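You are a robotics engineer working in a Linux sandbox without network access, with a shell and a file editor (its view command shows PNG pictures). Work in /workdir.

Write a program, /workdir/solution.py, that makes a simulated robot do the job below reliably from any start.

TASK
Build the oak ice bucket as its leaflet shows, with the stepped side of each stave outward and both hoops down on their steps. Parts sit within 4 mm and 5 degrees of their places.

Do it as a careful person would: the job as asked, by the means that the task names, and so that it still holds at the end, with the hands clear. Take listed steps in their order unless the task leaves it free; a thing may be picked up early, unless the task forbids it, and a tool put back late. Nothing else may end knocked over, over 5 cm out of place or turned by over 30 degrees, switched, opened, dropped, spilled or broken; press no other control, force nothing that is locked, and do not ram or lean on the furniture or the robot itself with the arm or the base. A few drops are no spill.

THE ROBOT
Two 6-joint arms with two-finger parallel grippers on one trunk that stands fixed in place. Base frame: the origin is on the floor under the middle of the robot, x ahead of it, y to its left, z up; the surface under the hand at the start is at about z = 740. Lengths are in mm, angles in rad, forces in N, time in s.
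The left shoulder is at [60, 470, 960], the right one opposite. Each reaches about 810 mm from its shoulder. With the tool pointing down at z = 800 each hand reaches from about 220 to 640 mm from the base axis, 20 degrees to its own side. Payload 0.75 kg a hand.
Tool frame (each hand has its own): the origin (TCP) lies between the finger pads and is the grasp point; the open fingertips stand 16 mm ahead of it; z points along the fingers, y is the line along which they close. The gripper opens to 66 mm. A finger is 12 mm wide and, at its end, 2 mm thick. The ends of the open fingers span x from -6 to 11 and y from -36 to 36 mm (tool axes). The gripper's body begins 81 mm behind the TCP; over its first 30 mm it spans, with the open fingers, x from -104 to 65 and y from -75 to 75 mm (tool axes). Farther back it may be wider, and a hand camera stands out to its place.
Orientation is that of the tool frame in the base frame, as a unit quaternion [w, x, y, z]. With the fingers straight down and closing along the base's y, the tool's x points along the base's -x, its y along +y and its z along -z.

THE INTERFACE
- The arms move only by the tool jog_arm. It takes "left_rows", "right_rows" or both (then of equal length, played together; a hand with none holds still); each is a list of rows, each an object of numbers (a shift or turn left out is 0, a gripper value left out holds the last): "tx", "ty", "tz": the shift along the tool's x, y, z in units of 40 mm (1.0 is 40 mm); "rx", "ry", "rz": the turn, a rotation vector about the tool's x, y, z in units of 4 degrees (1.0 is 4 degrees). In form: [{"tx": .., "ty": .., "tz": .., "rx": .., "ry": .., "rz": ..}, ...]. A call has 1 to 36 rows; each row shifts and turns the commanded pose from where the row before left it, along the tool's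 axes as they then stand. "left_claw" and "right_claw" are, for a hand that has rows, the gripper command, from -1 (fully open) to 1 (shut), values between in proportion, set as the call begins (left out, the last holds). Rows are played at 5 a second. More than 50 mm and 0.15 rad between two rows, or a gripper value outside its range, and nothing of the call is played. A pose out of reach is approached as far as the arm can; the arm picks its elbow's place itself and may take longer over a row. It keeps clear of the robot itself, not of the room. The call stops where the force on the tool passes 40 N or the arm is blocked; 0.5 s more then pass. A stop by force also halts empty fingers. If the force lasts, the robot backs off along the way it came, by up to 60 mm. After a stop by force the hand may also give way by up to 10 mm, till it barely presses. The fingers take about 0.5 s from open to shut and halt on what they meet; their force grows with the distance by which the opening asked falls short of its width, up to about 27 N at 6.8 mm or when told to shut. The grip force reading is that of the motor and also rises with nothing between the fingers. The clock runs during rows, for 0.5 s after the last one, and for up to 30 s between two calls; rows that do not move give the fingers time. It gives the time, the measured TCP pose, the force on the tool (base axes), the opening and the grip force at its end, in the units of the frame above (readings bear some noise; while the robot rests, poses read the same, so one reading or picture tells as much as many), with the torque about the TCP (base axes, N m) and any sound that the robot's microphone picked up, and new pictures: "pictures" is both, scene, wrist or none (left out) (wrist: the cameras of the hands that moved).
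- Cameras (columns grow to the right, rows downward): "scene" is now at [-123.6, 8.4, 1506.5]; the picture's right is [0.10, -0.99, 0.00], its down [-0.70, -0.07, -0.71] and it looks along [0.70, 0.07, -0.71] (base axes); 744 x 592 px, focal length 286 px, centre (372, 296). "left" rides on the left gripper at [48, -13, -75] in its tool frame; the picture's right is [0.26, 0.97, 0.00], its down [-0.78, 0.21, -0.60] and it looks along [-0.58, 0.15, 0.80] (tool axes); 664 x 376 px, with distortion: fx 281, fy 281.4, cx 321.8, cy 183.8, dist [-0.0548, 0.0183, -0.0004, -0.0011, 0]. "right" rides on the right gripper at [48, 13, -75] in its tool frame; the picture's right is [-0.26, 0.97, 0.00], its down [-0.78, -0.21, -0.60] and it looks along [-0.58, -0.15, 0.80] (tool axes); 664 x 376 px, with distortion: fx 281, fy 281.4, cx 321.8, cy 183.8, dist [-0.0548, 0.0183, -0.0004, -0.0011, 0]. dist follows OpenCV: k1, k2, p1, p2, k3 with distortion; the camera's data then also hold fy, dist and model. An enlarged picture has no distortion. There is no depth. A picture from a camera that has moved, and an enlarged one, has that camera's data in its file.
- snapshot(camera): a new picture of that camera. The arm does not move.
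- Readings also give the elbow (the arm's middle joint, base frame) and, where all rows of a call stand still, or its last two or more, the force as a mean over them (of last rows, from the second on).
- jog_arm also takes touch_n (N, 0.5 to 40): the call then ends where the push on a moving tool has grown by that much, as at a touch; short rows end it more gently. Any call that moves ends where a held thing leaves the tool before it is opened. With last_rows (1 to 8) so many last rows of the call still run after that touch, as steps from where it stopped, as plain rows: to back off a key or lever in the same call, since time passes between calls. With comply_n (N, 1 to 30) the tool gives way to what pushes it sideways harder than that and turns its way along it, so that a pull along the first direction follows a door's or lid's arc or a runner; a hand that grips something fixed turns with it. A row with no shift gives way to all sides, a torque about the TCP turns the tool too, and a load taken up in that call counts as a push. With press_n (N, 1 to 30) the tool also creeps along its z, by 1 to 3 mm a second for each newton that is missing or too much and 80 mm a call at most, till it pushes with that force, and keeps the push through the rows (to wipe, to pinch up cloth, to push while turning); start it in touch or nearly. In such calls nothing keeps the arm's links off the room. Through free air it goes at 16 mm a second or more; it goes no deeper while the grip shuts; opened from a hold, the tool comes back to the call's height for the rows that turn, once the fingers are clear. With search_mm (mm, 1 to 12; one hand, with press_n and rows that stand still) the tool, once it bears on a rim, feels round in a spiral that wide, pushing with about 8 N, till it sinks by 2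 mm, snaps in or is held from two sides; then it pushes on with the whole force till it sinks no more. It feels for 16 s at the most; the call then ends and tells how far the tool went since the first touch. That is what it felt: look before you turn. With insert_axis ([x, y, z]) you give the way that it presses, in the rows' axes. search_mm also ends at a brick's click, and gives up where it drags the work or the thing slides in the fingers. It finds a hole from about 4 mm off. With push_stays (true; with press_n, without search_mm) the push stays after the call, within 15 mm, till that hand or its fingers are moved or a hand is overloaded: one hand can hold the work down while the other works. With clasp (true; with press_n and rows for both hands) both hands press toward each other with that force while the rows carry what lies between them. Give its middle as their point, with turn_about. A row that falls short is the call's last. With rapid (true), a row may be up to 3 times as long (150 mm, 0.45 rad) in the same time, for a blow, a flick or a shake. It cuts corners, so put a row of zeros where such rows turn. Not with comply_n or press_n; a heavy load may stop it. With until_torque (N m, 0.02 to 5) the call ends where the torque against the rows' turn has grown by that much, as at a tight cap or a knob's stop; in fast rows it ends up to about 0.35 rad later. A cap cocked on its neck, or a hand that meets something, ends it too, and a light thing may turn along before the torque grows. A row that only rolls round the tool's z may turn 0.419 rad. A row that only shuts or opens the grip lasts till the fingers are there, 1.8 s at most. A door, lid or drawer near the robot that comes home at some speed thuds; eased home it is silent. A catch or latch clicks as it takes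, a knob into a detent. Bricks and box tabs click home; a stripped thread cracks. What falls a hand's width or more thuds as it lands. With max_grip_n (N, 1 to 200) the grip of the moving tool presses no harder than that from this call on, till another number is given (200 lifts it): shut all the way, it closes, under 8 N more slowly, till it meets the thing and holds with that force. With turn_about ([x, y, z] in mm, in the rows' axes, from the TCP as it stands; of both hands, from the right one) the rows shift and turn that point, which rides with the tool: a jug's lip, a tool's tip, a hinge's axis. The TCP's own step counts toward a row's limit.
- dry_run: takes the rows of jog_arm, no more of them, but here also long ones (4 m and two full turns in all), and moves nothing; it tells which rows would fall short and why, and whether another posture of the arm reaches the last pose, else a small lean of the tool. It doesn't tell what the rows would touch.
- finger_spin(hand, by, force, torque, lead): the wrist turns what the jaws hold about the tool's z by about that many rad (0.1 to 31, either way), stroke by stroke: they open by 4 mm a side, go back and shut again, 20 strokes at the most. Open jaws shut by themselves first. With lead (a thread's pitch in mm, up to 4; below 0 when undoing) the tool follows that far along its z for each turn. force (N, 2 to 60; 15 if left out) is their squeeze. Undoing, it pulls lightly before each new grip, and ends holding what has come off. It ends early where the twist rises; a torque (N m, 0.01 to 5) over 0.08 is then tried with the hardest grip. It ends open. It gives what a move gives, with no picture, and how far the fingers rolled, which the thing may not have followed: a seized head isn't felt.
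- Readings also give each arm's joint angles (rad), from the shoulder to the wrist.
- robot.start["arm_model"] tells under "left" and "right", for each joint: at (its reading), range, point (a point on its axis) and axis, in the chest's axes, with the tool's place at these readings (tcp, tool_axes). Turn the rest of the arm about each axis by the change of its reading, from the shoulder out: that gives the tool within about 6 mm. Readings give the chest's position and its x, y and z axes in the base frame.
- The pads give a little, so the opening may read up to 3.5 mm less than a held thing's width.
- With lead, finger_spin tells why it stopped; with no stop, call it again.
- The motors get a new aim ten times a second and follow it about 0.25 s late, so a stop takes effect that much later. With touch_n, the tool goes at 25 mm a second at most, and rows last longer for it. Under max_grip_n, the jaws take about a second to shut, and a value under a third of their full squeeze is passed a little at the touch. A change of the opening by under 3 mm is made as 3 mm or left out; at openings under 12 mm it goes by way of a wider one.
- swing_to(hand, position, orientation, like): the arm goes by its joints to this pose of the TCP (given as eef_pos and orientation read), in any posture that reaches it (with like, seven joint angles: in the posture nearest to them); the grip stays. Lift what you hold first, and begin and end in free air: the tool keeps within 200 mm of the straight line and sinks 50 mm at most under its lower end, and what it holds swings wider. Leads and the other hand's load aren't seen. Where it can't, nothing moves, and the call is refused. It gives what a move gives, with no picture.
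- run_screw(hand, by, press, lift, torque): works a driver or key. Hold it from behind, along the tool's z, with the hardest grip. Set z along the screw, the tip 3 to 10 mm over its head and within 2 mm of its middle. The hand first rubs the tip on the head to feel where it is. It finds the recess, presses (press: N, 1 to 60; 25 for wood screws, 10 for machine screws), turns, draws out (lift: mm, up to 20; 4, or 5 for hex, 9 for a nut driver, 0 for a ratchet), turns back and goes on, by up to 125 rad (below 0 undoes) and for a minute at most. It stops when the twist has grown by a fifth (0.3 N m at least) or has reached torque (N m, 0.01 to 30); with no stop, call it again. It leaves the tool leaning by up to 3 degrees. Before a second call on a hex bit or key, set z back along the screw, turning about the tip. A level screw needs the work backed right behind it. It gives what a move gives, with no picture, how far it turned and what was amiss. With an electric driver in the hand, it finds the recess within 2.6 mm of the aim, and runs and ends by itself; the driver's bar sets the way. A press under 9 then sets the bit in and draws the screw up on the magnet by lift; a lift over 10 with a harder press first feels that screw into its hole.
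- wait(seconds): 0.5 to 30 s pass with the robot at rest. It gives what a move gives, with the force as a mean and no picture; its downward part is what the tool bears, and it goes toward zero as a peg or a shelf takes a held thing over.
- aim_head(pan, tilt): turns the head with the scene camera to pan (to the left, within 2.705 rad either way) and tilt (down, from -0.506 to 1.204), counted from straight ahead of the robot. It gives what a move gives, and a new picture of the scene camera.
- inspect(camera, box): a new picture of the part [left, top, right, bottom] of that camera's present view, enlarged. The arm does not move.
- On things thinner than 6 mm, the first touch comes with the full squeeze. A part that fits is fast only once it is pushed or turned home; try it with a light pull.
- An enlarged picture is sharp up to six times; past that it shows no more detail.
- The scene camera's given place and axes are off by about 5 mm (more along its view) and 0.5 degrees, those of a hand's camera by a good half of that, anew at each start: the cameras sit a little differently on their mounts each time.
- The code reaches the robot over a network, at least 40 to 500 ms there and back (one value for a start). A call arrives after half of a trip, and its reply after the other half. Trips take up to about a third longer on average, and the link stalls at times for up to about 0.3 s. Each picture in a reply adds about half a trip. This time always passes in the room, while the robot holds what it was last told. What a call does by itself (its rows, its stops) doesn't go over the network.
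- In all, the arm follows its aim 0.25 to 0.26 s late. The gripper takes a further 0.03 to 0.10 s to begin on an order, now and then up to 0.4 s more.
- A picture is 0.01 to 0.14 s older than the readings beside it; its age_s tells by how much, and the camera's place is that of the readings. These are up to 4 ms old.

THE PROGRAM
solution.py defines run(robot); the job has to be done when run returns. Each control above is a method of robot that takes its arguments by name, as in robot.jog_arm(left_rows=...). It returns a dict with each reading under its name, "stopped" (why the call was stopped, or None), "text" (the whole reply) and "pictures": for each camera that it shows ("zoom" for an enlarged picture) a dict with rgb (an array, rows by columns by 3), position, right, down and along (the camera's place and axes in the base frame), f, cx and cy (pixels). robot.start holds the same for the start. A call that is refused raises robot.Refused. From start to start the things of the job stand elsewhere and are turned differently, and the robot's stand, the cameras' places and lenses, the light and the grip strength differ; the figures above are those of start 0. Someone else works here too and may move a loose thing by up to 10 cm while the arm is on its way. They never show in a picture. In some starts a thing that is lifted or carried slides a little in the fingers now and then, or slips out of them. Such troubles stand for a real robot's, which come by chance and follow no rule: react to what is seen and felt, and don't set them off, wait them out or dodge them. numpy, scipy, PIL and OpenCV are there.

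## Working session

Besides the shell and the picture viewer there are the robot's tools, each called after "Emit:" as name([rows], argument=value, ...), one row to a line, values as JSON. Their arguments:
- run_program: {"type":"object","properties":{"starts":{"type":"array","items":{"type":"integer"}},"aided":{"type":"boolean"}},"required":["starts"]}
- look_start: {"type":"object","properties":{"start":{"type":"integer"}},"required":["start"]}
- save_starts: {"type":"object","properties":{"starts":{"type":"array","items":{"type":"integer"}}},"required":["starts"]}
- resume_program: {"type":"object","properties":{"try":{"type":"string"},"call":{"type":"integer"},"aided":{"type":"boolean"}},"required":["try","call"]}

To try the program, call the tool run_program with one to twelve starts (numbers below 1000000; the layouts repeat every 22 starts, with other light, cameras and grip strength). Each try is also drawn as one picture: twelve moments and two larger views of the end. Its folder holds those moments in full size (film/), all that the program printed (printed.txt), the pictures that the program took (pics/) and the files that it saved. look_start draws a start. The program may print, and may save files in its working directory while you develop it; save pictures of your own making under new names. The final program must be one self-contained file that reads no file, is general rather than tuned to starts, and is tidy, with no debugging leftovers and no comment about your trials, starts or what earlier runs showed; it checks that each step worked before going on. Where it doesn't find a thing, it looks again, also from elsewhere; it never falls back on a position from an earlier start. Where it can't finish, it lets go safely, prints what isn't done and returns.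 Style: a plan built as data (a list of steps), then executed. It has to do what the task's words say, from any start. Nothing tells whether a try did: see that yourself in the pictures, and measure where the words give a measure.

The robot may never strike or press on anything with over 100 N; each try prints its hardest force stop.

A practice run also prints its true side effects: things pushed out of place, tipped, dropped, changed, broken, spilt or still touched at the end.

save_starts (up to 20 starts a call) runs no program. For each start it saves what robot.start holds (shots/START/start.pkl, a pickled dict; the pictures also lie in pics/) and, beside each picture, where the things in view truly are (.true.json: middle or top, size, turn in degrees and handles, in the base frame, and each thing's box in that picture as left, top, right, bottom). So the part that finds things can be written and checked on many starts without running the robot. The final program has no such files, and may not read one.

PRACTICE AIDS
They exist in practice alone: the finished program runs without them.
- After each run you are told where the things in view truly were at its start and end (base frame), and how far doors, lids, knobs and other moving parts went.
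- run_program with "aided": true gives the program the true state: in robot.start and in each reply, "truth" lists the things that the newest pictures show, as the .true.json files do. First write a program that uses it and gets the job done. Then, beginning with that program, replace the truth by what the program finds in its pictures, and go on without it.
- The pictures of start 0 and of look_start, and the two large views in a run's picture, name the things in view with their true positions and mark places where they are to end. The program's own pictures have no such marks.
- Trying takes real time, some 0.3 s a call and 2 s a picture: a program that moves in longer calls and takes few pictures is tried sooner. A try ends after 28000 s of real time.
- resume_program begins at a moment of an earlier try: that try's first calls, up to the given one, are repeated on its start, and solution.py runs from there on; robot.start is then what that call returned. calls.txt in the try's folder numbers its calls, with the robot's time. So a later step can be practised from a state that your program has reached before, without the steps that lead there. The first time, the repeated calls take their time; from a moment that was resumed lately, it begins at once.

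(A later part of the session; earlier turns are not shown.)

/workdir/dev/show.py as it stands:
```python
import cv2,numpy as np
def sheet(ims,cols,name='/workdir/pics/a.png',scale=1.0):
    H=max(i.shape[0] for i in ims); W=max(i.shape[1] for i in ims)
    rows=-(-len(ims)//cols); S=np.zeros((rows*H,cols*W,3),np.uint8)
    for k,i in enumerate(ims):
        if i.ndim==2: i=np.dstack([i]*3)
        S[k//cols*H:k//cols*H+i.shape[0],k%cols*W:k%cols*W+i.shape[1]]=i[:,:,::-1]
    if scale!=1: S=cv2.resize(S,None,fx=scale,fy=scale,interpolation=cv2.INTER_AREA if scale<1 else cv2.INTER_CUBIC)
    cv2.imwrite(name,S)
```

```bash
cd /workdir; cat src/p60_staves.py src/p65_bottom.py
```

```text
from p55_bench import *
# ---------------------------------------------------------- handling staves

STAND_OFF = 55.0
HANDOVER_COST = 2.5
SLIGHT = (2, 2, 2, 0.012, 0.012, 0.012)
SLIDES = np.array([about(8 * UP, rot_y(turn) @ rot_x(roll)) @ shift(x, 0, z) for roll, turn, x, z in itertools.product(
    (-0.3, -0.15, 0, 0.15, 0.3), np.arange(-1.56, 1.6, 0.06), (-12, -4, 4, 12), (-6, 0, 6))])


def stave_corners(S):
    return apply(S, corners((-24, 24), (-12, 16), (-68, 68)))


def shortfall(arm, T):
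    return norm(arm.pose[:3, 3] - T[:3, 3])


def carrier(rig):
    return next((arm for arm in rig.arms.values() if arm.load), None)


def reach(rig, arm, T, deeper=0.0):
    """Brings the open fingers in to a grip, aiming this much deeper; tells whether they got there."""
    aim, back = T @ shift(z=deeper), -T[:3, 2]
    stopped = rig.approach(arm, aim, back)
    if not stopped and 2.5 < shortfall(arm, aim) < 9:
        stopped = rig.approach(arm, aim, back, (0,))
    return not stopped and shortfall(arm, T) < 5


def let_go(rig, arm, opening, way):
    """Opens the hand and draws it away."""
    arm.load = None
    rig.grip(arm, opening)
    rig.back_off(arm, way)


def measure_load(rig, arm, *cameras):
    """Looks how the thing lies in the fingers, with the hand's camera, the head's and these."""
    shape, guess = arm.load, arm.pose @ arm.held
    outline = np.concatenate(shape.placed(guess))
    views = [rig.look(name, outline + margin * (outline - outline.mean(0)))
             for name, margin in ((arm.name, 0.15), ("scene", 0.8), *((name, 0.4) for name in cameras))]
    starts = turned_about(guess) if shape is STAVE else [guess]
    poses = np.r_[[fit(views, shape, T, [2, 2, 2, 0.06, 0.06, 0.06], 30 if T is starts[0] else 8)[0] for T in starts],
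                  [fit([view], shape, guess, [2, 2, 2, 0.06, 0.06, 0.06], 16)[0] for view in views],
                  shortlist(views, shape, arm.pose @ SLIDES @ arm.held)]
    # Each camera may be slightly off, and small slides are likelier than large ones.
    fits = [refine(views[:1], shape, poses, freedom=SLIGHT)]
    fits += [refine([view], shape, poses, (4, 3) + FINE, (6, 6, 6, 0.015, 0.015, 0.015)) for view in views[1:]]
    scores = sum(score([view], shape, fitted) for view, fitted in zip(views, fits))
    best = np.argmax(scores * [1 - 0.08 * norm(difference(guess, T)[3:]) for T in poses])
    if scores[best] < 60 or max(support([view], shape, fitted[best]) for view, fitted in zip(views, fits)) < 0.35:
        raise Trouble(f"the cameras do not show what the {arm.name} hand should hold")
    arm.held = arm.mount @ inv(views[0].pose) @ fits[0][best]


def show_stave(rig, bench, arm):
    """Holds the stave up broadside to the head's camera."""
    spot = np.array([380, 260 * arm.side, 1020])
    sight, options = unit(spot - rig.camera("scene").pose[:3, 3]), []
    for R in TURNS:
        T = frame(R, spot) @ inv(arm.held)
        q = arm.easiest(T)
        if q is not None and hand(arm.side, 36).height(T) > CLEAR_Z:
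            facing = 3 * abs(sight @ R[:, 2]) - abs(sight @ R[:, 1]) + 3 * max(0, sight @ T[:3, 2])
            options.append((strain(q) + facing + SHUFFLER.random(), q))
    if options:
        rig.travel(arm, min(options, key=lambda option: option[0])[1], bench.cloud(), TABLE_Z + 40)


def choose_grip(rig, bench, S, limit, wished=()):
    """The best grip of either arm on a loose stave, or else a rake; one that stands is taken as it is to be seated."""
    best, cloud, arms, standing = None, bench.cloud(S), list(rig.arms.values()), S[2, 2] > 0.97
    for arm in arms:
        holds = [(-1.0, grip.pose, grip.width) for grip in wished if grip.arm is arm and grip.pull is None]
        if standing:
            options = SlotOrder.of(rig, bench).options(bench.filled)
            least = min([cost for cost, *_ in options], default=0)
            holds += [(cost - least - HANDOVER_COST, S @ G, 8) for cost, owner, _, G in options if owner is arm]
        grip = pick_grip(arm, S, cloud, holds, bench.failed_grips, limit)
        if grip:
            best, limit = grip, grip.cost
    if limit > RAKE_COST and abs(S[2, 2]) < 0.5:
        return pick_rake(arms, S, cloud, bench.failed_grips, limit) or best
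    return best


def shelter(bench, S):
    """How much the bucket, once it is tall, will be in the way of taking a stave from here."""
    x, y, _ = S[:3, 3] - bench.bottom[:3, 3]
    return max(0, 190 - np.hypot(x - np.clip(x, 0, 150), y)) / 12


def urgency(bench, S):
    """Staves that lie high go first, and those beside or behind the bucket before it grows tall."""
    return (S[2, 3] - TABLE_Z) / 25 + shelter(bench, S)


def choose_stave(rig, bench):
    """The loose stave that is surest, most urgent and easiest to take, and its grip."""
    best, least = None, 20.0
    ranked = [(bench.doubt(S, points) - urgency(bench, S) * (points > 200), S) for S, points in bench.staves]
    for extra, S in sorted(ranked, key=lambda entry: entry[0]):
        grip = choose_grip(rig, bench, S, min(least - extra, 20))
        if grip:
            best, least = (S, grip), grip.cost + extra
    if best is None:
        bench.misses += [S[:3, 3] for S, _ in bench.staves]
        raise Trouble("no stave is found that can be gripped")
    return best


def close_in(rig, bench, S, grip):
    """Goes to a loose stave and makes sure of it from close by; gives its pose and the grip as they are then."""
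    for _ in range(4):
        arm = grip.arm
        rest(rig, bench, rig.other(arm))
        rig.travel(arm, arm.solve(grip.back(STAND_OFF), arm.easiest(grip.pose)), bench.cloud(), opening=grip.opening)
        bench.forget(S)
        view = rig.look(arm.name, np.r_[drum(S[:3, 3], 70, S[2, 3] - 30, S[2, 3] + 30), stave_corners(S)])
        view = view.behind([hull for P, _ in bench.staves if norm((P - S)[:3, 3]) < 150 for hull in STAVE.placed(P)])
        seen = polish([view], fit([view], STAVE, S, [3, 3, 3, 0.04, 0.04, 0.04])[0])
        if support([view], STAVE, seen) < 0.45 or score([view], STAVE, seen[None])[0] < 85:
            bench.misses.append(S[:3, 3])
            raise Trouble("a stave is not where it was seen")
        bench.staves.append((seen, 330))
        motion = min((P @ inv(S) for P in turned_about(seen)), key=lambda M: norm(rotvec(M[:3, :3])))
        grip = replace(grip, pose=motion @ grip.pose)
        if alike(S, seen, 4, 0.06) and effort(arm, [grip.pose]) < np.inf:
            return seen, grip
        S, grip = seen, choose_grip(rig, bench, seen, 24, [grip])
        if grip is None:
            bench.misses.append(S[:3, 3])
            raise Trouble("there is no room to grip a stave")
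        if grip.arm is arm and alike(grip.back(STAND_OFF), arm.pose, 25, 0.3):
            return S, grip
    bench.misses.append(S[:3, 3])
    raise Trouble("no grip on a stave could be settled")


def rake(rig, bench, S, grip):
    """Draws a stave along with the fingertips that stand behind it."""
    arm, distance = grip.arm, norm(grip.pull)
    rig.approach(arm, shift(*grip.pull) @ grip.pose, -grip.pull / distance,
                 np.linspace(distance, 0, int(distance / 15) + 2)[1:])
    bench.forget(S)
    bench.staves.append((shift(*grip.pull * (1 - 14 / distance)) @ S, 330))
    rig.back_off(arm, -grip.pose[:3, 2] * STAND_OFF)


def take_stave(rig, bench, S, grip):
    """Grips a loose stave and lifts it, or rakes it to where it can be gripped."""
    S, grip = close_in(rig, bench, S, grip)
    arm = grip.arm
    bench.failed_grips.append(grip.pose)  # till the stave is safely up
    if abs(arm.width - grip.opening) > 3:
        rig.grip(arm, grip.opening)
    if reach(rig, arm, grip.pose, 1.8):
        if grip.pull is not None:
            rake(rig, bench, S, grip)
            return
        rig.grip(arm, 0)
        if abs(arm.width - grip.width) < 7 and arm.width > 2.5:
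            arm.load, arm.held = STAVE, inv(arm.pose) @ S
    if not arm.load:
        let_go(rig, arm, grip.opening, -grip.pose[:3, 2] * STAND_OFF)
        raise Trouble("the fingers did not get hold of a stave")
    bench.vacated.append(apply(S, STAVE_BODY.vertices))
    arm.goal = arm.joints
    rig.straight(arm, shift(*grip.lift * 22) @ arm.pose, 3, settle=0)
    rig.back_off(arm, grip.lift * 45)
    bench.forget(S)
    measure_load(rig, arm)
    bench.failed_grips.pop()


def meeting_spots(bench):
    """Places in the air for handing over, best over the bare table."""
    hollow = [bench.bottom] + [T for name, T in bench.rounds.items() if name == LINER.name]
    grid = itertools.product(np.array([20, 90]) + max(bench.front, 370), (-80, 10, 100, 190), (950, 1010))
    return [(sum(max(0, 120 - norm(T[:2, 3] - spot[:2])) for T in hollow) / 60, spot) for spot in grid]


def offered(rig, giver):
    """The pose of the giver's stave as the other hand's camera sees it; None if it is not as it should be."""
    guess = giver.pose @ giver.held
    view = rig.look(rig.other(giver).name, stave_corners(guess))
    S, _ = fit([view], STAVE, guess, [3, 3, 3, 0.03, 0.03, 0.03], 30, freedom=(5, 5, 5, 0.03, 0.03, 0.03))
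    return S if support([view], STAVE, S) > 0.4 and alike(S, guess, 9, 0.1) else None


def hand_over(rig, bench, giver, grips, onward):
    """Passes the stave to the other hand, which takes it by one of these grips."""
    taker, cloud = rig.other(giver), bench.cloud()
    bodies = Body(giver.hulls()), hand(taker.side, TAKING)
    for _, p, q, G in meetings(giver, taker, grips, meeting_spots(bench), onward)[:150]:
        giving, taking = forward(giver.side, p), forward(taker.side, q)
        leaving = giver.line(p, giving @ shift(z=-STAND_OFF))
        coming = taker.line(q, taking @ shift(z=-STAND_OFF))
        if leaving and coming and min(body.gap(T @ shift(z=-back), cloud) for back in (0, STAND_OFF)
                                      for body, T in zip(bodies, (giving, taking))) > 25:
            break
    else:
        raise Trouble("the hands find no place to meet")
    rig.travel(giver, p, cloud, TABLE_Z + 40)
    rig.travel(taker, coming[-1], cloud, TABLE_Z + 40, opening=TAKING)
    S = offered(rig, giver)
    if S is None:
        measure_load(rig, giver, taker.name)
        S = offered(rig, giver)
    if S is None or not alike(S @ G, taking, 30, 0.35) or not fits_beside(giver, taker, G, room=0):
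        raise Trouble("the stave has slid in the fingers")
    T = S @ G
    if reach(rig, taker, T):
        giver.load = None
        rig.grip(taker, 0)
        if 3 < taker.width < 15:
            taker.load, taker.held = STAVE, inv(taker.pose) @ S
        elif giver.width > 2.5:
            giver.load = STAVE
    if not taker.load:
        let_go(rig, taker, TAKING, -T[:3, 2] * STAND_OFF)
        raise Trouble("the other hand did not get hold of the stave")
    let_go(rig, giver, giver.width + 18, -giver.pose[:3, 2] * STAND_OFF)
    rest(rig, bench, giver)
    measure_load(rig, taker)


def regrip(rig, bench):
    """Passes the stave between the hands till one holds it fit for a slot; gives that hand and the slot."""
    order = SlotOrder.of(rig, bench)
    for _ in range(6):
        arm = carrier(rig)
        other, G = rig.other(arm), inv(arm.held)
        direct, slot = min((seating_cost(arm, bench.bottom, slot, bench.filled, G)
                            + order.remaining(bench.filled | {slot}), slot) for slot in order.next_slots(bench.filled))
        options = sorted(order.options(bench.filled), key=lambda option: option[0])
        if not options:
            raise Trouble("no slot is within reach")
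        passed = next((option for option in options if option[1] is other and fits_beside(arm, other, option[3])), None)
        twice = options[0][0] + 2 * HANDOVER_COST
        if direct <= min(twice, passed[0] + HANDOVER_COST if passed else np.inf):
            return arm, slot
        if passed and passed[0] + HANDOVER_COST <= twice:
            _, _, slot, G = passed
            hand_over(rig, bench, arm, [G], other.easiest(seat(bench.bottom, slot) @ G))
        else:
            kinds = ([G for G in kind if fits_beside(arm, other, G)] for kind in PASSING_GRIPS)
            hand_over(rig, bench, arm, next(filter(None, kinds), []), other.goal)
    raise Trouble("the stave could not be brought into a fit grip")


# ------------------------------------------------- lining up with the bucket

@dataclass
class Entry:
    """How a held part goes in: from `aim`, where its point `tip` is `hover` over the rim, to `depth` below that.

    The tip has to be within `tolerance` of its line; `away` points away from the part's neighbours;
    `push` leads on past the depth, to press the part home.
    """
    name: str
    aim: np.ndarray
    tip: np.ndarray
    hover: float
    depth: float
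    tolerance: tuple
    cameras: tuple
    away: tuple = (0, 0, 0)
    push: tuple = (0, 0, 0)


def load_at_bucket(rig, bench, arm, cameras):
    """The pose of what the hand holds, measured against the bucket; None if it does not show as it should."""
    outline = np.concatenate(arm.load.placed(arm.pose @ arm.held))
    views, tool = aligned_views(rig, bench, arm, outline, cameras)
    views = bench.besides_bucket(views)
    P, _ = fit(views, arm.load, tool @ arm.held, [1, 1, 1, 0.012, 0.012, 0.012], 12, 1, (3, 3, 3, 0.04, 0.04, 0.04))
    if support(views, arm.load, P) < 0.33:
        return None
    arm.held = inv(tool) @ P
    return P


def posture_at_bucket(arm, T):
    q = arm.solve(T, arm.joints)
    if q is None:
        raise Trouble("the place is out of the arm's reach")
    return q


def run_up(arm, T, away):
    """The joint angles to add for a start over the pose T, and toward `away` as far as no joint has to turn back."""
    q, over, beside = (posture_at_bucket(arm, shift(*way) @ T) for way in (0 * UP, 14 * UP, 14 * UP + 3 * away))
    rise, aside = over - q, beside - over
    against = (rise * aside < 0) & (np.abs(rise) > 0.005)
    start = rise + aside * np.min(-0.6 * rise[against] / aside[against], initial=1)
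    start[1] = min(start[1], -0.002)
    return start + 2.3 * arm.lag * np.sign(start)


def line_up(rig, bench, arm, entry):
    """Brings the load to the entry's aim; gives how much too high its tip is then.

    The joints stick, so each try comes down the same way, shifted by the last miss.
    """
    aim, away = entry.aim, np.array(entry.away)
    order = arm.solve(arm.command, arm.reading) if postures(arm.side, arm.command) else arm.reading
    goal, gain = shift(*1.5 * away + 3 * UP) @ aim, 1.0
    for attempt in range(15):
        P = load_at_bucket(rig, bench, arm, entry.cameras)
        if P is None:
            raise Trouble(f"the {entry.name} has slid in the fingers")
        if attempt:
            miss = (apply(P, entry.tip) - apply(aim, entry.tip)) @ aim[:3, :3]
            turn = norm(difference(aim, P)[3:] * [1, 1, arm.load is STAVE])
            ease = 1 + max(0, attempt - 2) / 6
            if (np.abs(miss[:2]) < np.multiply(entry.tolerance, ease)).all() and miss[2] < 3 and turn < 0.024 * ease:
                return miss[2]
            goal, gain = aim, 0.9 if norm(miss * [1, 1, 0.5]) > 1.6 else 0.55
        T = goal @ inv(P) @ arm.pose
        if not attempt:
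            start = run_up(arm, T, away)
        order = order + gain * (posture_at_bucket(arm, T) - arm.joints)
        if any(rig.swing(arm, forward(arm.side, angles), angles) for angles in (order + start, order)):
            raise Trouble("something is in the way at the bucket")
    raise Trouble(f"the {entry.name} could not be lined up with its place")


def lower_in(rig, arm, height, entry):
    """Lowers the load onto a rim this far below and wriggles it if it stays there; gives how far it has sunk."""
    rim = arm.pose[2, 3] - height
    low = shift(z=-height - 7) @ arm.command
    rig.send({arm: between(arm.command, low, 1.5)})
    for radius in (2, 3.5, 5):
        if rim - arm.pose[2, 3] < 3:
            rig.send({arm: [shift(*point) @ low for point in ring(radius, -radius / 2, 10)] + [low]})
    if rim - arm.pose[2, 3] >= 3:
        home = shift(*entry.push - max(0, entry.depth - 7) * UP) @ low
        rig.send({arm: between(low, home, 2 + entry.depth / 40)})
    return rim - arm.pose[2, 3]


def insert(rig, bench, arm, entry):
    """Lines the load up and lowers it in; gives how far it has sunk. After a miss it aims a little the other way."""
    rim, lead = apply(entry.aim, entry.tip) - entry.hover * UP, np.zeros(3)
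    for _ in range(4):
        height = entry.hover + line_up(rig, bench, arm, replace(entry, aim=shift(*lead) @ entry.aim))
        hover, over = arm.command, shift(z=22) @ arm.command
        sunk = lower_in(rig, arm, height, entry)
        P = load_at_bucket(rig, bench, arm, entry.cameras)
        if P is not None:
            miss = apply(P, entry.tip) - rim
            sunk, lead = -miss[2], lead - 0.6 * unit(miss * [1, 1, 0])
        if sunk > max(0.55 * entry.depth, 3):
            return sunk
        rig.send({arm: between(arm.command, over, 3) + between(over, hover, 4)})
    raise Trouble(f"the {entry.name} did not go into its place")


# ----------------------------------------------------------- seating staves

TIP = np.array([0, 0, -STAVE_HALF])
TENON_LENGTH = STAVE_HALF + SHOULDER
HOVER = 3.5


def stands_in(rig, bench, arm, slot):
    """How far over its seat a stave stands in this slot."""
    home = seat(bench.bottom, slot)
    views = bench.besides_bucket(aligned_views(rig, bench, arm, stave_corners(home))[0])
    poses = refine(views, STAVE, np.array([shift(z=up) @ home for up in range(0, 15, 2)]),
                   freedom=(1, 1, 3, 0.02, 0.02, 0.02))
    S = poses[score(views, STAVE, poses).argmax()]
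    if support(views, STAVE, S) < 0.3 or norm(apply(S, TIP)[:2] - home[:2, 3]) > 3:
        raise Trouble("the stave did not stay in its slot")
    return S[2, 3] - home[2, 3]


def seat_stave(rig, bench, arm, slot):
    """Puts the held stave's tenon into the slot, lets go and looks that it stands."""
    home, free = seat(bench.bottom, slot), free_sides(slot, bench.filled)
    away = home[:3, :3] @ {0: [0, 2, 0], 1: [sum(free), 0.3, 0], 2: [0, 0, 0]}[len(free)]
    aim = shift(z=TENON_LENGTH + HOVER) @ about(apply(home, TIP), rot(0.013 * np.cross(UP, away))) @ home
    waiting = arm.solve(slot_entry(home, free) @ inv(arm.held), arm.easiest(home @ inv(arm.held)))
    rig.travel(arm, waiting, bench.cloud(), TABLE_Z + 30)
    push = -2.5 * home[:3, 1] - 5 * UP
    insert(rig, bench, arm, Entry("stave", aim, TIP, HOVER, TENON_LENGTH, (0.55, 0.45), ("scene",), away, push))
    rig.send({arm: between(arm.command, shift(z=3) @ arm.command, 2)}, settle=0)
    let_go(rig, arm, 22, unit(UP - arm.pose[:3, 2]) * 50)
    for _ in range(3):
        height = stands_in(rig, bench, arm, slot)
        if height < 2:
            break
        rig.grip(arm, 0)
        rig.approach(arm, frame(arm.pose[:3, :3], apply(home, (0, -1.5, STAVE_HALF - 10))) @ shift(-2, 0, -16),
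                     UP, (height + 25, height + 14, 0))
        rig.back_off(arm, 45 * UP)
    bench.filled |= {slot}
    rest(rig, bench, arm)


def add_stave(rig, bench, number):
    """Fetches a stave and stands it in the next slot, so that this many stand."""
    if len(bench.filled) >= number:
        return
    for _ in range(3):
        if not carrier(rig):
            survey(rig, bench)
            take_stave(rig, bench, *choose_stave(rig, bench))
    if not carrier(rig):
        raise Trouble("raking has not brought a stave within reach")
    arm, slot = regrip(rig, bench)
    rest(rig, bench, rig.other(arm))
    seat_stave(rig, bench, arm, slot)
    find_bucket(rig, bench)
from p60_staves import *
# ---------------------------------------------- bringing the bottom in reach

YAWS = [frame(rot_z(yaw)) for yaw in np.arange(24) * np.pi / 12]


def resting_poses(bench, arm, body):
    """Tool poses that lay the load on the table, on the rack or where it waited, as (cost, pose)."""
    spots = itertools.product(np.arange(bench.front, 600, 35), np.arange(bench.bottom[1, 3], bench.rack[1, 3] + 90, 35))
    for spot, turn, tilt in itertools.product(spots, YAWS[::3], (0, 0.4, -0.4, 0.75)):
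        on_rack = np.abs(apply(inv(bench.rack), (*spot, 0))[:2]).max() < 60
        T = turn @ frame(rot_y(tilt) @ DOWN)
        T[:3, 3] = *spot - (T @ arm.held)[:2, 3], TABLE_Z + 24 * on_rack + 2 - body.height(T)
        S = T @ arm.held
        yield (S[2, 3] - TABLE_Z - 24 * on_rack) / 6 + on_rack + shelter(bench, S) / 2, T
    for part, home in bench.homes.items():
        if part.shape is arm.load:
            yield from ((-10, shift(z=2) @ home @ turn @ inv(arm.held)) for turn in YAWS)


def put_down(rig, bench, arm, spared=()):
    """Lays what the hand holds on a free spot, away from the spared points."""
    cloud = np.float32(np.r_[bench.cloud(), np.reshape(spared, (-1, 3))])
    body, best, least = Body(arm.hulls()), None, np.inf
    options = [(cost + effort(arm, [T, shift(z=60) @ T]), T) for cost, T in resting_poses(bench, arm, body)]
    for cost, T in sorted(options, key=lambda option: option[0]):
        if cost >= least:
            break
        room = body.gap(shift(z=3) @ T, cloud[cloud[:, 2] > body.height(T) - 1], 25)
        if room > 3 and cost + (25 - room) / 2 < least:
            best, least = T, cost + (25 - room) / 2
    if best is None:
        raise Trouble(f"there is no room to lay down what the {arm.name} hand holds")
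    rig.travel(arm, arm.solve(shift(z=60) @ best, arm.easiest(best)), cloud)
    rig.approach(arm, best, UP, (20, 0))
    if arm.load is STAVE:
        bench.staves.append((arm.pose @ arm.held, 300))
    bench.rounds.update({part.name: arm.pose @ arm.held for part in ROUNDS if part.shape is arm.load})
    let_go(rig, arm, arm.width + 16, -arm.pose[:3, 2] * STAND_OFF)


def lane(bench):
    """The bottom's way to where both arms reach all its slots, as points; and the loose staves on it."""
    start, best = bench.bottom[:2, 3], None
    rack = cKDTree(apply(bench.rack, RACK_POINTS)[:, :2])
    tray = cKDTree(np.concatenate([np.linspace(A[:2, 3], B[:2, 3], 12) for A in bench.rounds.values()
                                   for B in bench.rounds.values()] or [[[0, -900]]]))
    staves = [(S, cKDTree(apply(S, STAVE_POINTS[::7])[:, :2])) for S, points in bench.staves if points > 260]
    nearest = min(max(bench.front - 10, 385), start[0])
    for end in itertools.product(np.linspace(nearest, start[0], 8), start[1] + np.arange(-30, 61, 10)):
        way = np.linspace(start, end, 12)
        blocking = [S for S, edge in staves if edge.query(way[1:])[0].min() < min(88, edge.query(start)[0] - 1)]
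        cost = (max(0, end[0] - 400) / 14) ** 1.5 + abs(end[1] - start[1]) / 20 + 4 * len(blocking)
        cost += 3 * (norm(way[-1] - start) > 1) + 100 * (1 < norm(way[-1] - start) < 25)
        for things, room in ((rack, 105), (tray, 180)):
            cost += max(0, min(room, things.query(start)[0]) - things.query(way)[0].min())
        if best is None or cost < best[0]:
            best = cost, way, blocking
    return best[1:]


def rim_grip(rig, bench, travel):
    """An arm and a tool pose with one finger in a slot and one outside the rim, to pull the bottom by."""
    options, cloud = [], bench.cloud()
    cloud = cloud[cloud[:, 2] > bench.bottom[2, 3] + 1]
    tilts = np.arange(-3, 4) * 0.14
    for arm, slot, tilt, flip in itertools.product(rig.arms.values(), range(SLOTS), tilts, (0, np.pi)):
        home = seat(bench.bottom, slot)
        T = home @ fingertips_at((0, 9, SHOULDER - 8), tilt, flip)
        poses = [T, shift(z=60) @ T, shift(*travel) @ T]
        cost = effort(arm, poses) + 6 * (1 - home[:3, 1] @ unit(travel)) + 8 * tilt ** 2
        if cost < 20:
            cost += max(0, 25 - min(hand(arm.side, 16).gap(P, cloud) for P in poses))
            options.append((cost, arm, T))
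    if not options:
        raise Trouble("the bottom's rim is out of reach")
    return min(options, key=lambda option: option[0])[1:]


def draw_bottom(rig, bench):
    """Clears the way for the bottom and slides it to where both arms reach its slots."""
    if carrier(rig):
        put_down(rig, bench, carrier(rig))
    for _ in range(8):
        find_bucket(rig, bench)
        way, blocking = lane(bench)
        travel = np.r_[way[-1] - way[0], 0]
        if norm(travel) < 1:
            return
        if blocking:
            grips = [(S, grip) for S in blocking if (grip := choose_grip(rig, bench, S, 16))]
            take_stave(rig, bench, *(grips[0] if grips else choose_stave(rig, bench)))
            if carrier(rig):
                put_down(rig, bench, carrier(rig), [drum(spot, 95, TABLE_Z + 5, TABLE_Z + 30, 40) for spot in way])
            clear_hands(rig, bench)
            continue
        arm, T = rim_grip(rig, bench, travel)
        rest(rig, bench, rig.other(arm))
        rig.travel(arm, arm.solve(shift(z=60) @ T, arm.easiest(T)), bench.cloud(), opening=16)
        rig.approach(arm, T, UP, (30, 14, 10, 0))
        if shortfall(arm, T) < 4.5:
            rig.grip(arm, 0)
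            lag = np.zeros(3)
            for share in np.r_[np.linspace(0, 1, int(norm(travel) / 35) + 2)[1:], 1]:
                if not 3 < arm.width < 13 or rig.straight(arm, shift(*travel * share + lag) @ T, 6, settle=1):
                    break
                lag = np.clip(lag + 0.7 * (travel * share + T[:3, 3] - arm.pose[:3, 3]) * [1, 1, 0], -40, 40)
            bench.bottom = shift(*(arm.pose - T)[:2, 3]) @ bench.bottom
            rig.straight(arm, shift(z=9) @ arm.pose, 5)
            rig.send({arm: between(arm.command, shift(z=25) @ arm.command, 8)}, **arm.claw(13))
        rig.back_off(arm, 50 * UP)
        rest(rig, bench, arm)
    raise Trouble("the bottom could not be brought within reach")
```

```bash
cd /workdir; cat dev/harness.py dev/faults.py dev/see.py dev/build.py dev/ed.py
```

```text
"""Dev wrapper: runs the built program with tracing, fit logs and checkpoints."""
import os; os.environ['OPENBLAS_NUM_THREADS']='1'
import sys,types,pickle,time,io,traceback,functools
sys.path.insert(0,'/workdir/dev')
import build,cv2,numpy as np
cv2.setNumThreads(1); np.set_printoptions(precision=1,suppress=True,linewidth=200)
def load(path=None):
    M=types.ModuleType('M'); sys.modules['M']=M; src=build.source()
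    if path: open(path,'w').write(src)
    exec(compile(src,path or 'main.py','exec'),M.__dict__); return M
def desc(T): return '%s yaw %.0f tilt %.0f ny %.2f'%(T[:3,3].round(1),np.degrees(np.arctan2(T[1,0],T[0,0])),np.degrees(np.arccos(np.clip(T[2,2],-1,1))),T[2,1])
def dd(x): return np.r_[x[:3],np.degrees(x[3:])].round(1)
def consts(M):
    c={n:getattr(M,n) for n in ('STAVE','BOTTOM','RACK','BLACK_HOOP','BRASS_HOOP','LINER','LID')}
    c.update({n+'.shape':c[n].shape for n in ('BLACK_HOOP','BRASS_HOOP','LINER','LID')}); return c
def dump(M,obj,f):
    ids={id(v):k for k,v in consts(M).items()}
    class P(pickle.Pickler):
        def persistent_id(s,o):
            if id(o) in ids: return ids[id(o)]
            if isinstance(o,(Counting,M.SlotOrder)): return 'none'
            if isinstance(o,np.ndarray) and o.dtype==np.uint8 and o.ndim==3: return 'img %d %d'%o.shape[:2]
    P(f).dump(obj)
def undump(M,f):
    c=consts(M)
    class U(pickle.Unpickler):
        def persistent_load(s,k): return None if k=='none' else np.zeros((*map(int,k.split()[1:]),3),np.uint8) if k.startswith('img') else c[k]
    return U(f).load()
class Counting:
    def __init__(s,robot,n=0): s.r,s.n,s.t=robot,n,robot.start.get('t',0); s.Refused=robot.Refused; s.start=robot.start; s.say=None; s.truth=robot.start.get('truth')
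    def __getattr__(s,name):
        def f(**k):
            try: r=getattr(s.r,name)(**k)
            except s.Refused as e: s.n+=s.refused_counts; s.say('REFUSED',name,str(e)[:200]); raise
            s.n+=1; s.t=r.get('t',s.t); s.truth=r.get('truth',s.truth); s.last=r
            if r.get('stopped'): s.say('STOP',name,str(r['stopped'])[:160])
            elif name=='jog_arm' and 'short' in r.get('text',''): s.say('TEXT',[l for l in r['text'].split('\n') if 'short' in l][0][:200])
            return r
        return f
    refused_counts=0
TRACED='learn_arms find_parts draw_bottom survey take_stave hand_over regrip seat_stave line_up lower_in stands_in put_down recover choose_stave choose_grip lane rim_grip find_bucket measure_load mount take_round put_round part_on_bucket press_down round_grip rake'.split()
def main(robot,resume=None,until=None,after=None,patch=None):
    M=load('main.py'); R=Counting(robot,resume[1] if resume else 0); out=open('trace.txt','w',buffering=1); flog=open('fits.pkl','wb'); os.makedirs('ck',exist_ok=True)
    def say(*a): print('%4d %5.0f'%(R.n,R.t),*a,file=out)
    R.say=M.say=say; M.desc,M.dd=desc,dd; state={'step':0}
    if resume:
        rig,bench,state['step']=undump(M,open('/workdir/runs/%s/ck/%d.pkl'%resume,'rb')); rig.robot=R
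        for k,v in vars(M.Bench()).items(): bench.__dict__.setdefault(k,v)
    else: rig,bench=M.Rig(R),M.Bench()
    def ckpt(tag):
        with open('ck/%d.pkl'%R.n,'wb') as f: dump(M,(rig,bench,state['step']),f)
        say('ckpt',tag)
    M.ckpt=ckpt
    def short(x):
        if isinstance(x,M.Arm): return x.name
        if isinstance(x,M.Round): return x.name
        if isinstance(x,M.Grip): return 'Grip(%.1f %s w%.0f/%.0f z%s)'%(x.cost,x.arm.name,x.width,x.opening,(x.pose[:3,2]*10).round().astype(int))+('' if x.pull is None else ' pull %s'%x.pull)
        if isinstance(x,np.ndarray): return desc(x) if x.shape==(4,4) else str(x) if x.size<7 else str(x[-1]) if x.ndim==2 and x.shape[1]==2 else '.'
        if isinstance(x,(tuple,list)): return '('+', '.join(map(short,x[:3]))+(' ..%d'%len(x) if len(x)>3 else '')+')'
        if isinstance(x,(M.Rig,M.Bench)): return ''
        return '%.2f'%x if isinstance(x,float) else str(x)
    def traced(name,f):
        @functools.wraps(f)
        def g(*a,**k):
            if name in('regrip','seat_stave','hand_over','survey','recover','take_round','put_round','part_on_bucket','press_down'): ckpt(name)
            if name in('rake','take_stave','hand_over','seat_stave','put_down','recover','mount','take_round','put_round','press_down'): say('>',name,' '.join(filter(None,map(short,a[:4]))))
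            c=time.process_time(); r=f(*a,**k)
            if name=='survey': say('survey','rack',desc(bench.rack)[:27],' '.join('%d(%.0f,%.0f,%.0f)'%(p,*S[:3,3]) for S,p in bench.staves))
            elif name=='measure_load': say('  inhand',state.pop('in','')); say('  held',a[1].name,'w%.1f'%a[1].width,'G',M.inv(a[1].held)[:3,3],'z',M.inv(a[1].held)[:3,2]*10,'y',M.inv(a[1].held)[:3,1]*10)
            elif name in('learn_arms','find_bucket'): say('bottom',desc(bench.bottom))
            elif name not in('choose_grip',) and r is not None: say('<',name,short(r),'cpu%.1f'%(time.process_time()-c))
            return r
        return g
    for n in TRACED:
        if hasattr(M,n): setattr(M,n,traced(n,getattr(M,n)))
    look=M.Rig.look
    def look2(s,*a,**k):
        v=look(s,*a,**k); v.call=R.n; return v
    M.Rig.look=look2
    support=M.support; names={id(v):k for k,v in consts(M).items()}
    def support2(views,shape,T):
        r=support(views,shape,T); fr=sys._getframe(1); fr=fr.f_back if fr.f_code.co_name=='<genexpr>' else fr; who=fr.f_code.co_name; nm=names.get(id(shape)) or (sorted(bench.filled),[p.name for p in bench.mounted])
        pickle.dump(dict(who=who,shape=nm,T=T,guess=fr.f_locals.get('guess'),share=r,views=[(v.call,v.pose,np.packbits(v.hidden)) for v in views],depth=[np.uint16(np.minimum(v.depth[::2,::2],6e4)) for v in views] if who in('measure_load','offered') else None),flog); flog.flush()
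        extra=''
        if who in('load_at_bucket','part_on_bucket') and shape is not M.STAVE:
            say('    %s'%who[:7],len(views),'%.2f'%r,T[:3,3]-bench.bottom[:3,3],'n',np.degrees(T[:2,2]),state.pop('b',''))
        elif who=='load_at_bucket':
            H=min((M.seat(bench.bottom,k) for k in range(12)),key=lambda H:M.norm((H-T)[:2,3])); D=M.inv(H)@T; extra='tip %s rot %s'%(M.apply(D,M.TIP)-[0,0,M.SHOULDER],np.degrees(M.rotvec(D[:3,:3])))
            say('    at',len(views),'%.2f'%r,extra,state.pop('b',''))
        elif who=='bucket_in': state['b']=state.get('b','')[-60:]+' b%.2f%s'%(r,dd(M.difference(bench.bottom,T))[[0,1,2,5]])
        elif who=='close_in': say('    close %.2f %d'%(r,M.score(views,shape,T[None])[0]),dd(M.difference(fr.f_locals['S'],T)))
        elif who=='offered': say('    taker %.2f'%r,dd(M.difference(fr.f_locals['guess'],T)))
        elif who=='measure_load': state['in']=state.get('in','')+' %.2f/%d%s'%(r,M.score(views,shape,T[None])[0],dd(M.difference(fr.f_locals['guess'],T)))
        elif who=='stands_in': say('    stands %.2f'%r,dd(M.difference(fr.f_locals['home'],T)),state.pop('b',''))
        elif who in('find_bucket','<setcomp>') and shape is M.STAVE: r>.35 and say('    slot? %.2f'%r)
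        else: say('    %s %.2f'%(who,r),desc(T))
        return r
    M.support=support2
    fs=M.find_staves
    def fs2(views,*a,**k):
        r=fs(views,*a,**k); pickle.dump(dict(who='survey',shape='STAVE',T=[T for T,_ in r],share=[p for _,p in r],views=[(v.call,v.pose,np.packbits(v.hidden)) for v in views]),flog); flog.flush(); return r
    M.find_staves=fs2
    sf=M.shortfall
    def sf2(arm,T):
        say('    reach',arm.name,dd(M.inv(T)[:3,:3].repeat(1,0) is None or M.difference(np.eye(4),M.inv(T)@arm.pose))); return sf(arm,T)
    M.shortfall=sf2
    gr=M.Rig.grip
    def gr2(s,arm,o,**k):
        r=gr(s,arm,o,**k)
        if o==0: say('    shut',arm.name,'%.1f'%arm.width)
        return r
    M.Rig.grip=gr2
    M.print=lambda *a:say('PRINT',*a,state.pop('in',''))
    if patch: patch(M,rig,bench)
    try:
        steps=M.plan()
        for n in range(state['step'],len(steps) if until is None else min(until,len(steps))):
            state['step']=n; say('=====',steps[n].name,'cpu %.0f'%time.process_time()); ckpt('step')
            if not M.perform(rig,bench,steps[n]): say('FAILED'); print('FAILED',steps[n].name); M.give_up(rig,bench); break
        else:
            state['step']+=1; ckpt('end')
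            if after: after(M,rig,bench)
    except Exception: say(traceback.format_exc()); print(traceback.format_exc()[-200:])
    import resource; print('filled',len(bench.filled),'mounted',len(bench.mounted),'t %.0f calls %d cpu %.0f rss %d'%(R.t,R.n,time.process_time(),resource.getrusage(resource.RUSAGE_SELF).ru_maxrss/1024))
"""Practice only: makes the hand lose its load at chosen moments, to exercise the recovery."""
import os,numpy as np
def patch_for(table):
    todo=list(table.get(int(os.getcwd().split('start')[-1]),[]))
    def patch(M,rig,bench):
        def drop(arm,why):
            M.say('FAULT',why,M.desc(arm.pose@arm.held)); arm.load=None
            rig.grip(arm,arm.width+14); rig.grip(arm,0); rig.resync(arm); raise M.Trouble('slipped (fault)')
        def due(*key):
            for f in todo:
                if f[:len(key)]==key: todo.remove(f); return f
        insert=M.insert
        def insert2(rig,bench,arm,entry):
            if entry.name=='stave':
                if f:=due('slot',len(bench.filled)+1): drop(arm,f)
                if f:=due('inside',len(bench.filled)+1):
                    S=arm.pose@arm.held; rig.back_off(arm,75*M.UP); S=arm.pose@arm.held
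                    rig.back_off(arm,(bench.bottom[:3,3]-S[:3,3])*[f[2],f[2],0]); drop(arm,f)
            elif f:=due('over',entry.name):
                P=arm.pose@arm.held; rig.back_off(arm,entry.aim[:3,3]+f[2]-P[:3,3]); drop(arm,f)
            elif f:=due('down',entry.name):
                rig.back_off(arm,30*M.UP); M.put_down(rig,bench,arm); raise M.Trouble('put down (fault)')
            return insert(rig,bench,arm,entry)
        M.insert=insert2
        put=M.put_round
        def put2(rig,bench,arm,part):
            if f:=due('way',part.name):
                P=arm.pose@arm.held; rig.back_off(arm,f[3]*M.UP); rig.back_off(arm,(bench.bottom[:3,3]-P[:3,3])*[f[2],f[2],0]); drop(arm,f)
            return put(rig,bench,arm,part)
        M.put_round=put2
        regrip=M.regrip
        def regrip2(rig,bench):
            if f:=due('lay',len(bench.filled)+1):
                M.put_down(rig,bench,M.carrier(rig)); raise M.Trouble('put down (fault)')
            return regrip(rig,bench)
        M.regrip=regrip2
    return patch
"""see.py RUN call[:who] ...  draws the logged fits on the picture of that call"""
from harness import *
import json,glob
from show import sheet
M=load(); COL=[(0,255,0),(0,255,255),(255,0,255),(255,255,255),(0,90,255),(255,0,0)]
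def fits(run):
    f=open(f'/workdir/runs/{run}/fits.pkl','rb')
    while True:
        try: yield pickle.load(f)
        except EOFError: return
def pic(run,call):
    d=f'/workdir/runs/{run}/'
    if run.startswith('019'): call-=sum(1 for l in open(d+'trace.txt') if 'REFUSED' in l and int(l.split()[0])<=call)
    ins=[int(l.split()[0]) for l in open(d+'calls.txt') if 'inspect' in l]
    fs=sorted(glob.glob(d+'pics/*_zoom.png'),key=lambda x:int(os.path.basename(x).split('_')[0]))
    f=fs[ins.index(call)-len(ins)]
    p=json.load(open(f[:-3]+'json')); p['rgb']=cv2.imread(f)[:,:,::-1].copy(); return p
def view(run,call,pose,hidden):
    class V(M.View):
        def depths(s,h):
            m=M.View.depths(s,h)
            if not hasattr(s,'hidden'): m[np.unpackbits(hidden)[:s.height*s.width].reshape(s.height,s.width)[::2,::2]>0]=1
            return m
    return V(pic(run,call),pose)
def shape(n):
    if isinstance(n,str): return consts(M)[n]
    b=M.Bench(); b.filled=frozenset(n[0]); b.mounted=[p for p in M.ROUNDS if p.name in n[1]]; return b.bucket()
def draw(v,items,scale=1,im=None,col=0):
    if im is None:
        im=cv2.resize(v.rgb,None,fx=scale,fy=scale,interpolation=cv2.INTER_CUBIC)
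        h=cv2.resize(np.uint8(v.hidden),im.shape[1::-1],interpolation=cv2.INTER_NEAREST)>0; im[h]=im[h]*[1,.8,1]+[0,50,0]
    for n,(sh,T) in enumerate(items):
        m=M.Match(v.behind(sh.placed(T)) if isinstance(sh,M.Assembly) else v,sh,T[None])
        for x,y,nx,ny,w in zip(m.x[0],m.y[0],m.nx[0],m.ny[0],m.length[0]):
            if w>0: cv2.line(im,tuple(np.int32((np.array([x-ny,y+nx])+.5)*scale*8-4)),tuple(np.int32((np.array([x+ny,y-nx])+.5)*scale*8-4)),COL[(n+col)%6],1,cv2.LINE_AA,3)
    return im
if __name__=='__main__':
    run=os.path.basename(glob.glob('/workdir/runs/'+sys.argv[1])[0]); F=list(fits(run)); ims=[]; sc=float(os.environ.get('S',1))
    for c in map(int,sys.argv[2:]):
        im=None; n=0; last={}
        for f in F:
            for call,pose,h in f['views']:
                if call==c: last[f['who']]=(f,pose,h)
        for f,pose,h in last.values():
            Ts=f['T'] if isinstance(f['T'],list) else [f['T']]
            im=draw(view(run,c,pose,h),[(shape(f['shape']),T) for T in Ts],sc,im,n); n+=1
        if im is None: im=cv2.resize(pic(run,c)['rgb'],None,fx=sc,fy=sc)
        cv2.putText(im,str(c),(5,20),0,.6,(255,255,0),2); ims.append(im)
    sheet(ims,int(os.environ.get('C',2)))
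import glob,re,sys
def source():
    parts=[re.sub(r'^from p\d\d_\w+ import \*\n','',open(f).read(),flags=re.M).strip('\n') for f in sorted(glob.glob('/workdir/src/p*.py'))]
    return '\n\n\n'.join(parts)+'\n'
if __name__=='__main__':
    open(sys.argv[1] if len(sys.argv)>1 else '/workdir/solution.py','w').write(source())
def sub(f,a,b,n=1):
    f='/workdir/src/'+f if '/' not in f else f
    s=open(f).read(); assert s.count(a)==n,(f,a,s.count(a)); open(f,'w').write(s.replace(a,b))
def func(f,name,new):
    """replace a top-level def/class"""
    import re
    f='/workdir/src/'+f; s=open(f).read()
    m=re.search(r'^(def|class) %s\b.*?(?=\n\n\n|\n*\Z)'%name,s,re.S|re.M); assert m,name
    open(f,'w').write(s[:m.start()]+new.strip('\n')+s[m.end():])
```

```bash
cd /workdir; for s in 32 24; do echo == $s; grep -n 'FAULT\|PRINT\|STOP\|> press_down' runs/023_start$s/trace.txt | cut -c1-170 | tail -32; done
```

```text
== 32
130: 276   456 STOP jog_arm stopped in row 3 (left hand): the held thing left the tool; the commanded pose is now the measured one
138: 288   479 PRINT stave 4: the stave has slid in the fingers 
323: 620   971 PRINT stave 9: a stave is not where it was seen 
449: 837  1304 PRINT stave 12: the fingers did not get hold of a stave 
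461: 857  1345 PRINT stave 12: the fingers did not get hold of a stave 
488: 897  1422 FAULT ('slot', 12) [351.7  24.  867.3] yaw 103 tilt 1 ny -0.01
490: 899  1426 PRINT stave 12: slipped (fault) 
574:1058  1664 FAULT ('way', 'brass hoop', 0.5, 20) [ 448.3 -146.6  847.7] yaw 3 tilt 1 ny -0.01
576:1060  1667 PRINT brass hoop: slipped (fault) 
586:1077  1691 PRINT brass hoop: there is no room to grip the brass hoop 
594:1083  1696 PRINT brass hoop: there is no room to grip the brass hoop 
602:1089  1702 PRINT brass hoop: there is no room to grip the brass hoop 
610:1095  1708 PRINT brass hoop: there is no room to grip the brass hoop 
618:1101  1714 PRINT brass hoop: there is no room to grip the brass hoop 
626:1107  1720 PRINT brass hoop: there is no room to grip the brass hoop 
634:1113  1726 PRINT brass hoop: there is no room to grip the brass hoop 
642:1117  1730 PRINT brass hoop: there is no room to grip the brass hoop 
650:1121  1734 PRINT brass hoop: there is no room to grip the brass hoop 
== 24
422: 772  1420 PRINT stave 11: slipped (fault) 
435: 791  1457 PRINT stave 11: the fingers did not get hold of a stave 
448: 809  1490 STOP jog_arm stopped in row 4 (left hand): the held thing left the tool; the commanded pose is now the measured one
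449: 809  1490 PRINT stave 11: what the left hand held has slipped out 
462: 829  1530 STOP jog_arm stopped in row 4 (left hand): the held thing left the tool; the commanded pose is now the measured one
463: 829  1530 PRINT stave 11: what the left hand held has slipped out 
507: 919  1673 STOP swing_to stopped (left hand): the force on the tool passed its limit at 40 N (the readings are from after the stop); the commanded pose is now the mea
508: 919  1673 PRINT stave 11: something is in the way at the bucket 
530: 975  1742 STOP swing_to stopped (left hand): the force on the tool passed its limit at 48 N (the readings are from after the stop); the commanded pose is now the mea
531: 975  1742 PRINT stave 11: something is in the way at the bucket 
548:1012  1797 STOP swing_to stopped (left hand): the force on the tool passed its limit at 40 N (the readings are from after the stop); the commanded pose is now the mea
549:1012  1797 PRINT stave 11: something is in the way at the bucket 
591:1098  1957 PRINT stave 11: the stave has slid in the fingers 
609:1139  2020 STOP swing_to stopped (left hand): the force on the tool passed its limit at 40 N (the readings are from after the stop); the commanded pose is now the mea
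610:1139  2020 PRINT stave 11: something is in the way at the bucket 
628:1179  2082 STOP swing_to stopped (left hand): the force on the tool passed its limit at 40 N (the readings are from after the stop); the commanded pose is now the mea
629:1179  2082 PRINT stave 11: something is in the way at the bucket 
640:1201  2129 PRINT stave 11: a stave is not where it was seen 
747:1394  2497 PRINT black hoop: put down (fault) 
787:1466  2620 FAULT ('way', 'brass hoop', 0.35, 40) [ 350.5 -120.5  861.3] yaw -4 tilt 2 ny 0.01
789:1468  2624 PRINT brass hoop: slipped (fault) 
858:1613  2874 FAULT ('way', 'lid', 0.5, 70) [378.6  20.5 895.6] yaw -5 tilt 1 ny -0.02
860:1615  2879 PRINT lid: slipped (fault) 
868:1635  2907 PRINT lid: the lid is not to be seen 
876:1655  2939 PRINT lid: the lid is not to be seen 
884:1675  2971 PRINT lid: the lid is not to be seen 
892:1695  3003 PRINT lid: the lid is not to be seen 
900:1715  3036 PRINT lid: the lid is not to be seen 
908:1735  3068 PRINT lid: the lid is not to be seen 
916:1755  3100 PRINT lid: the lid is not to be seen 
924:1775  3132 PRINT lid: the lid is not to be seen 
932:1795  3164 PRINT lid: the lid is not to be seen 
```

```bash
cd /workdir; for s in 22 23 25 28 30 33; do echo == $s; grep -n 'FAULT\|PRINT\|STOP\|> press_down\|< part_on' runs/023_start$s/trace.txt | cut -c1-150 | uniq -f3 | tail -14; done; ls runs/023_start24 runs/023_start24/film
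```

```text
== 22
92: 206   369 PRINT stave 3: the fingers did not get hold of a stave 
127: 262   471 FAULT ('slot', 3) [479.3 117.1 868.1] yaw -32 tilt 1 ny 0.00
129: 264   474 PRINT stave 3: slipped (fault) 
292: 548   922 PRINT stave 7: the fingers did not get hold of a stave 
491: 912  1442 PRINT stave 12: no stave is found that can be gripped 
515: 947  1527 PRINT stave 12: a stave is not where it was seen 
522: 959  1542 PRINT stave 12: no stave is found that can be gripped 
532: 972  1574 PRINT stave 12: a stave is not where it was seen 
539: 983  1592 PRINT stave 12: no stave is found that can be gripped 
553:1005  1628 PRINT stave 12: no stave is found that can be gripped 
577:1041  1714 PRINT stave 12: a stave is not where it was seen 
604:1080  1788 PRINT stave 12: no stave is found that can be gripped 
628:1117  1867 PRINT stave 12: a stave is not where it was seen 
635:1130  1887 PRINT stave 12: no stave is found that can be gripped 
== 23
307: 585   955 FAULT ('slot', 8) [389.9 153.8 864.6] yaw -17 tilt 1 ny -0.01
309: 587   958 PRINT stave 8: slipped (fault) 
541:1031  1607 FAULT ('way', 'black hoop', 0.3, 0) [533.  -60.7 821.5] yaw -3 tilt 1 ny 0.01
543:1033  1610 PRINT black hoop: slipped (fault) 
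572:1105  1701 < part_on_bucket [374.   73.5 782.9] yaw 13 tilt 0 ny -0.00 cpu1.6
587:1126  1747 FAULT ('over', 'brass hoop', (0, 7, 15)) [375.2  81.1 906.7] yaw 147 tilt 2 ny -0.04
589:1128  1750 PRINT brass hoop: slipped (fault) 
597:1148  1778 PRINT brass hoop: the brass hoop is not to be seen 
607:1168  1809 PRINT brass hoop: there is no room to grip the brass hoop 
613:1177  1820 PRINT brass hoop: the brass hoop is not to be seen 
647:1257  1944 PRINT brass hoop: there is no room to grip the brass hoop 
661:1275  1966 PRINT brass hoop: the brass hoop is not to be seen 
== 25
199: 398   685 FAULT ('inside', 5, 1) [374.4 -28.7 958.4] yaw -130 tilt 2 ny -0.00
201: 400   689 PRINT stave 5: slipped (fault) 
526: 997  1596 FAULT ('over', 'black hoop', (-5, -5, 10)) [367.7 -29.3 898.7] yaw 20 tilt 2 ny 0.03
528: 999  1600 PRINT black hoop: slipped (fault) 
536:1019  1628 PRINT black hoop: the black hoop is not to be seen 
== 28
150: 309   624 STOP jog_arm stopped in row 5 (left hand): the held thing left the tool; the commanded pose is now the measured one
151: 309   624 PRINT stave 4: what the left hand held has slipped out 
169: 332   670 STOP jog_arm stopped in row 20 (left hand): the held thing left the tool; the commanded pose is now the measured one
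170: 332   670 PRINT stave 4: what the left hand held has slipped out 
300: 575  1080 PRINT stave 7: put down (fault) 
386: 723  1322 STOP jog_arm stopped in row 5 (left hand): the held thing left the tool; the commanded pose is now the measured one
387: 723  1322 PRINT stave 9: what the left hand held has slipped out 
484: 934  1674 STOP swing_to stopped (left hand): the force on the tool passed its limit at 43 N (the readings are from after the stop); the commanded
485: 934  1674 PRINT stave 10: something is in the way at the bucket 
613:1173  2079 STOP jog_arm stopped in row 9 (right hand): the held thing left the tool; the commanded pose is now the measured one
614:1173  2079 PRINT black hoop: what the right hand held has slipped out 
633:1205  2139 FAULT ('over', 'black hoop', (25, 0, 25)) [418.6  25.3 914.8] yaw 58 tilt 2 ny -0.02
635:1207  2144 PRINT black hoop: slipped (fault) 
643:1227  2177 PRINT black hoop: the black hoop is not to be seen 
== 30
178: 371   582 PRINT stave 5: the other hand did not get hold of the stave 
358: 672  1050 PRINT stave 10: put down (fault) 
368: 687  1072 PRINT stave 10: a stave is not where it was seen 
422: 783  1209 PRINT stave 11: the fingers did not get hold of a stave 
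533:1005  1507 < part_on_bucket [418.3 -20.6 783.2] yaw -4 tilt 1 ny -0.01 cpu1.5
548:1025  1542 FAULT ('over', 'brass hoop', (0, -25, 20)) [418.4 -44.2 909. ] yaw 86 tilt 2 ny 0.00
550:1027  1545 PRINT brass hoop: slipped (fault) 
558:1047  1572 PRINT brass hoop: the brass hoop is not to be seen 
== 33
441: 821  1369 FAULT ('way', 'black hoop', 0.45, 50) [457.2 -31.5 874.3] yaw -3 tilt 2 ny 0.03
443: 823  1373 PRINT black hoop: slipped (fault) 
451: 843  1400 PRINT black hoop: the black hoop is not to be seen 
515:1003  1666 PRINT black hoop: the black hoop is not to be seen 
runs/023_start24:
calls.txt
ck
film
film.png
fits.pkl
main.py
pics
printed.txt
solution.py
trace.txt

runs/023_start24/film:
00_0s.png
01_78s.png
02_139s.png
03_301s.png
04_580s.png
05_799s.png
06_1099s.png
07_1353s.png
08_1854s.png
09_2536s.png
10_2811s.png
11_3179s.png
```

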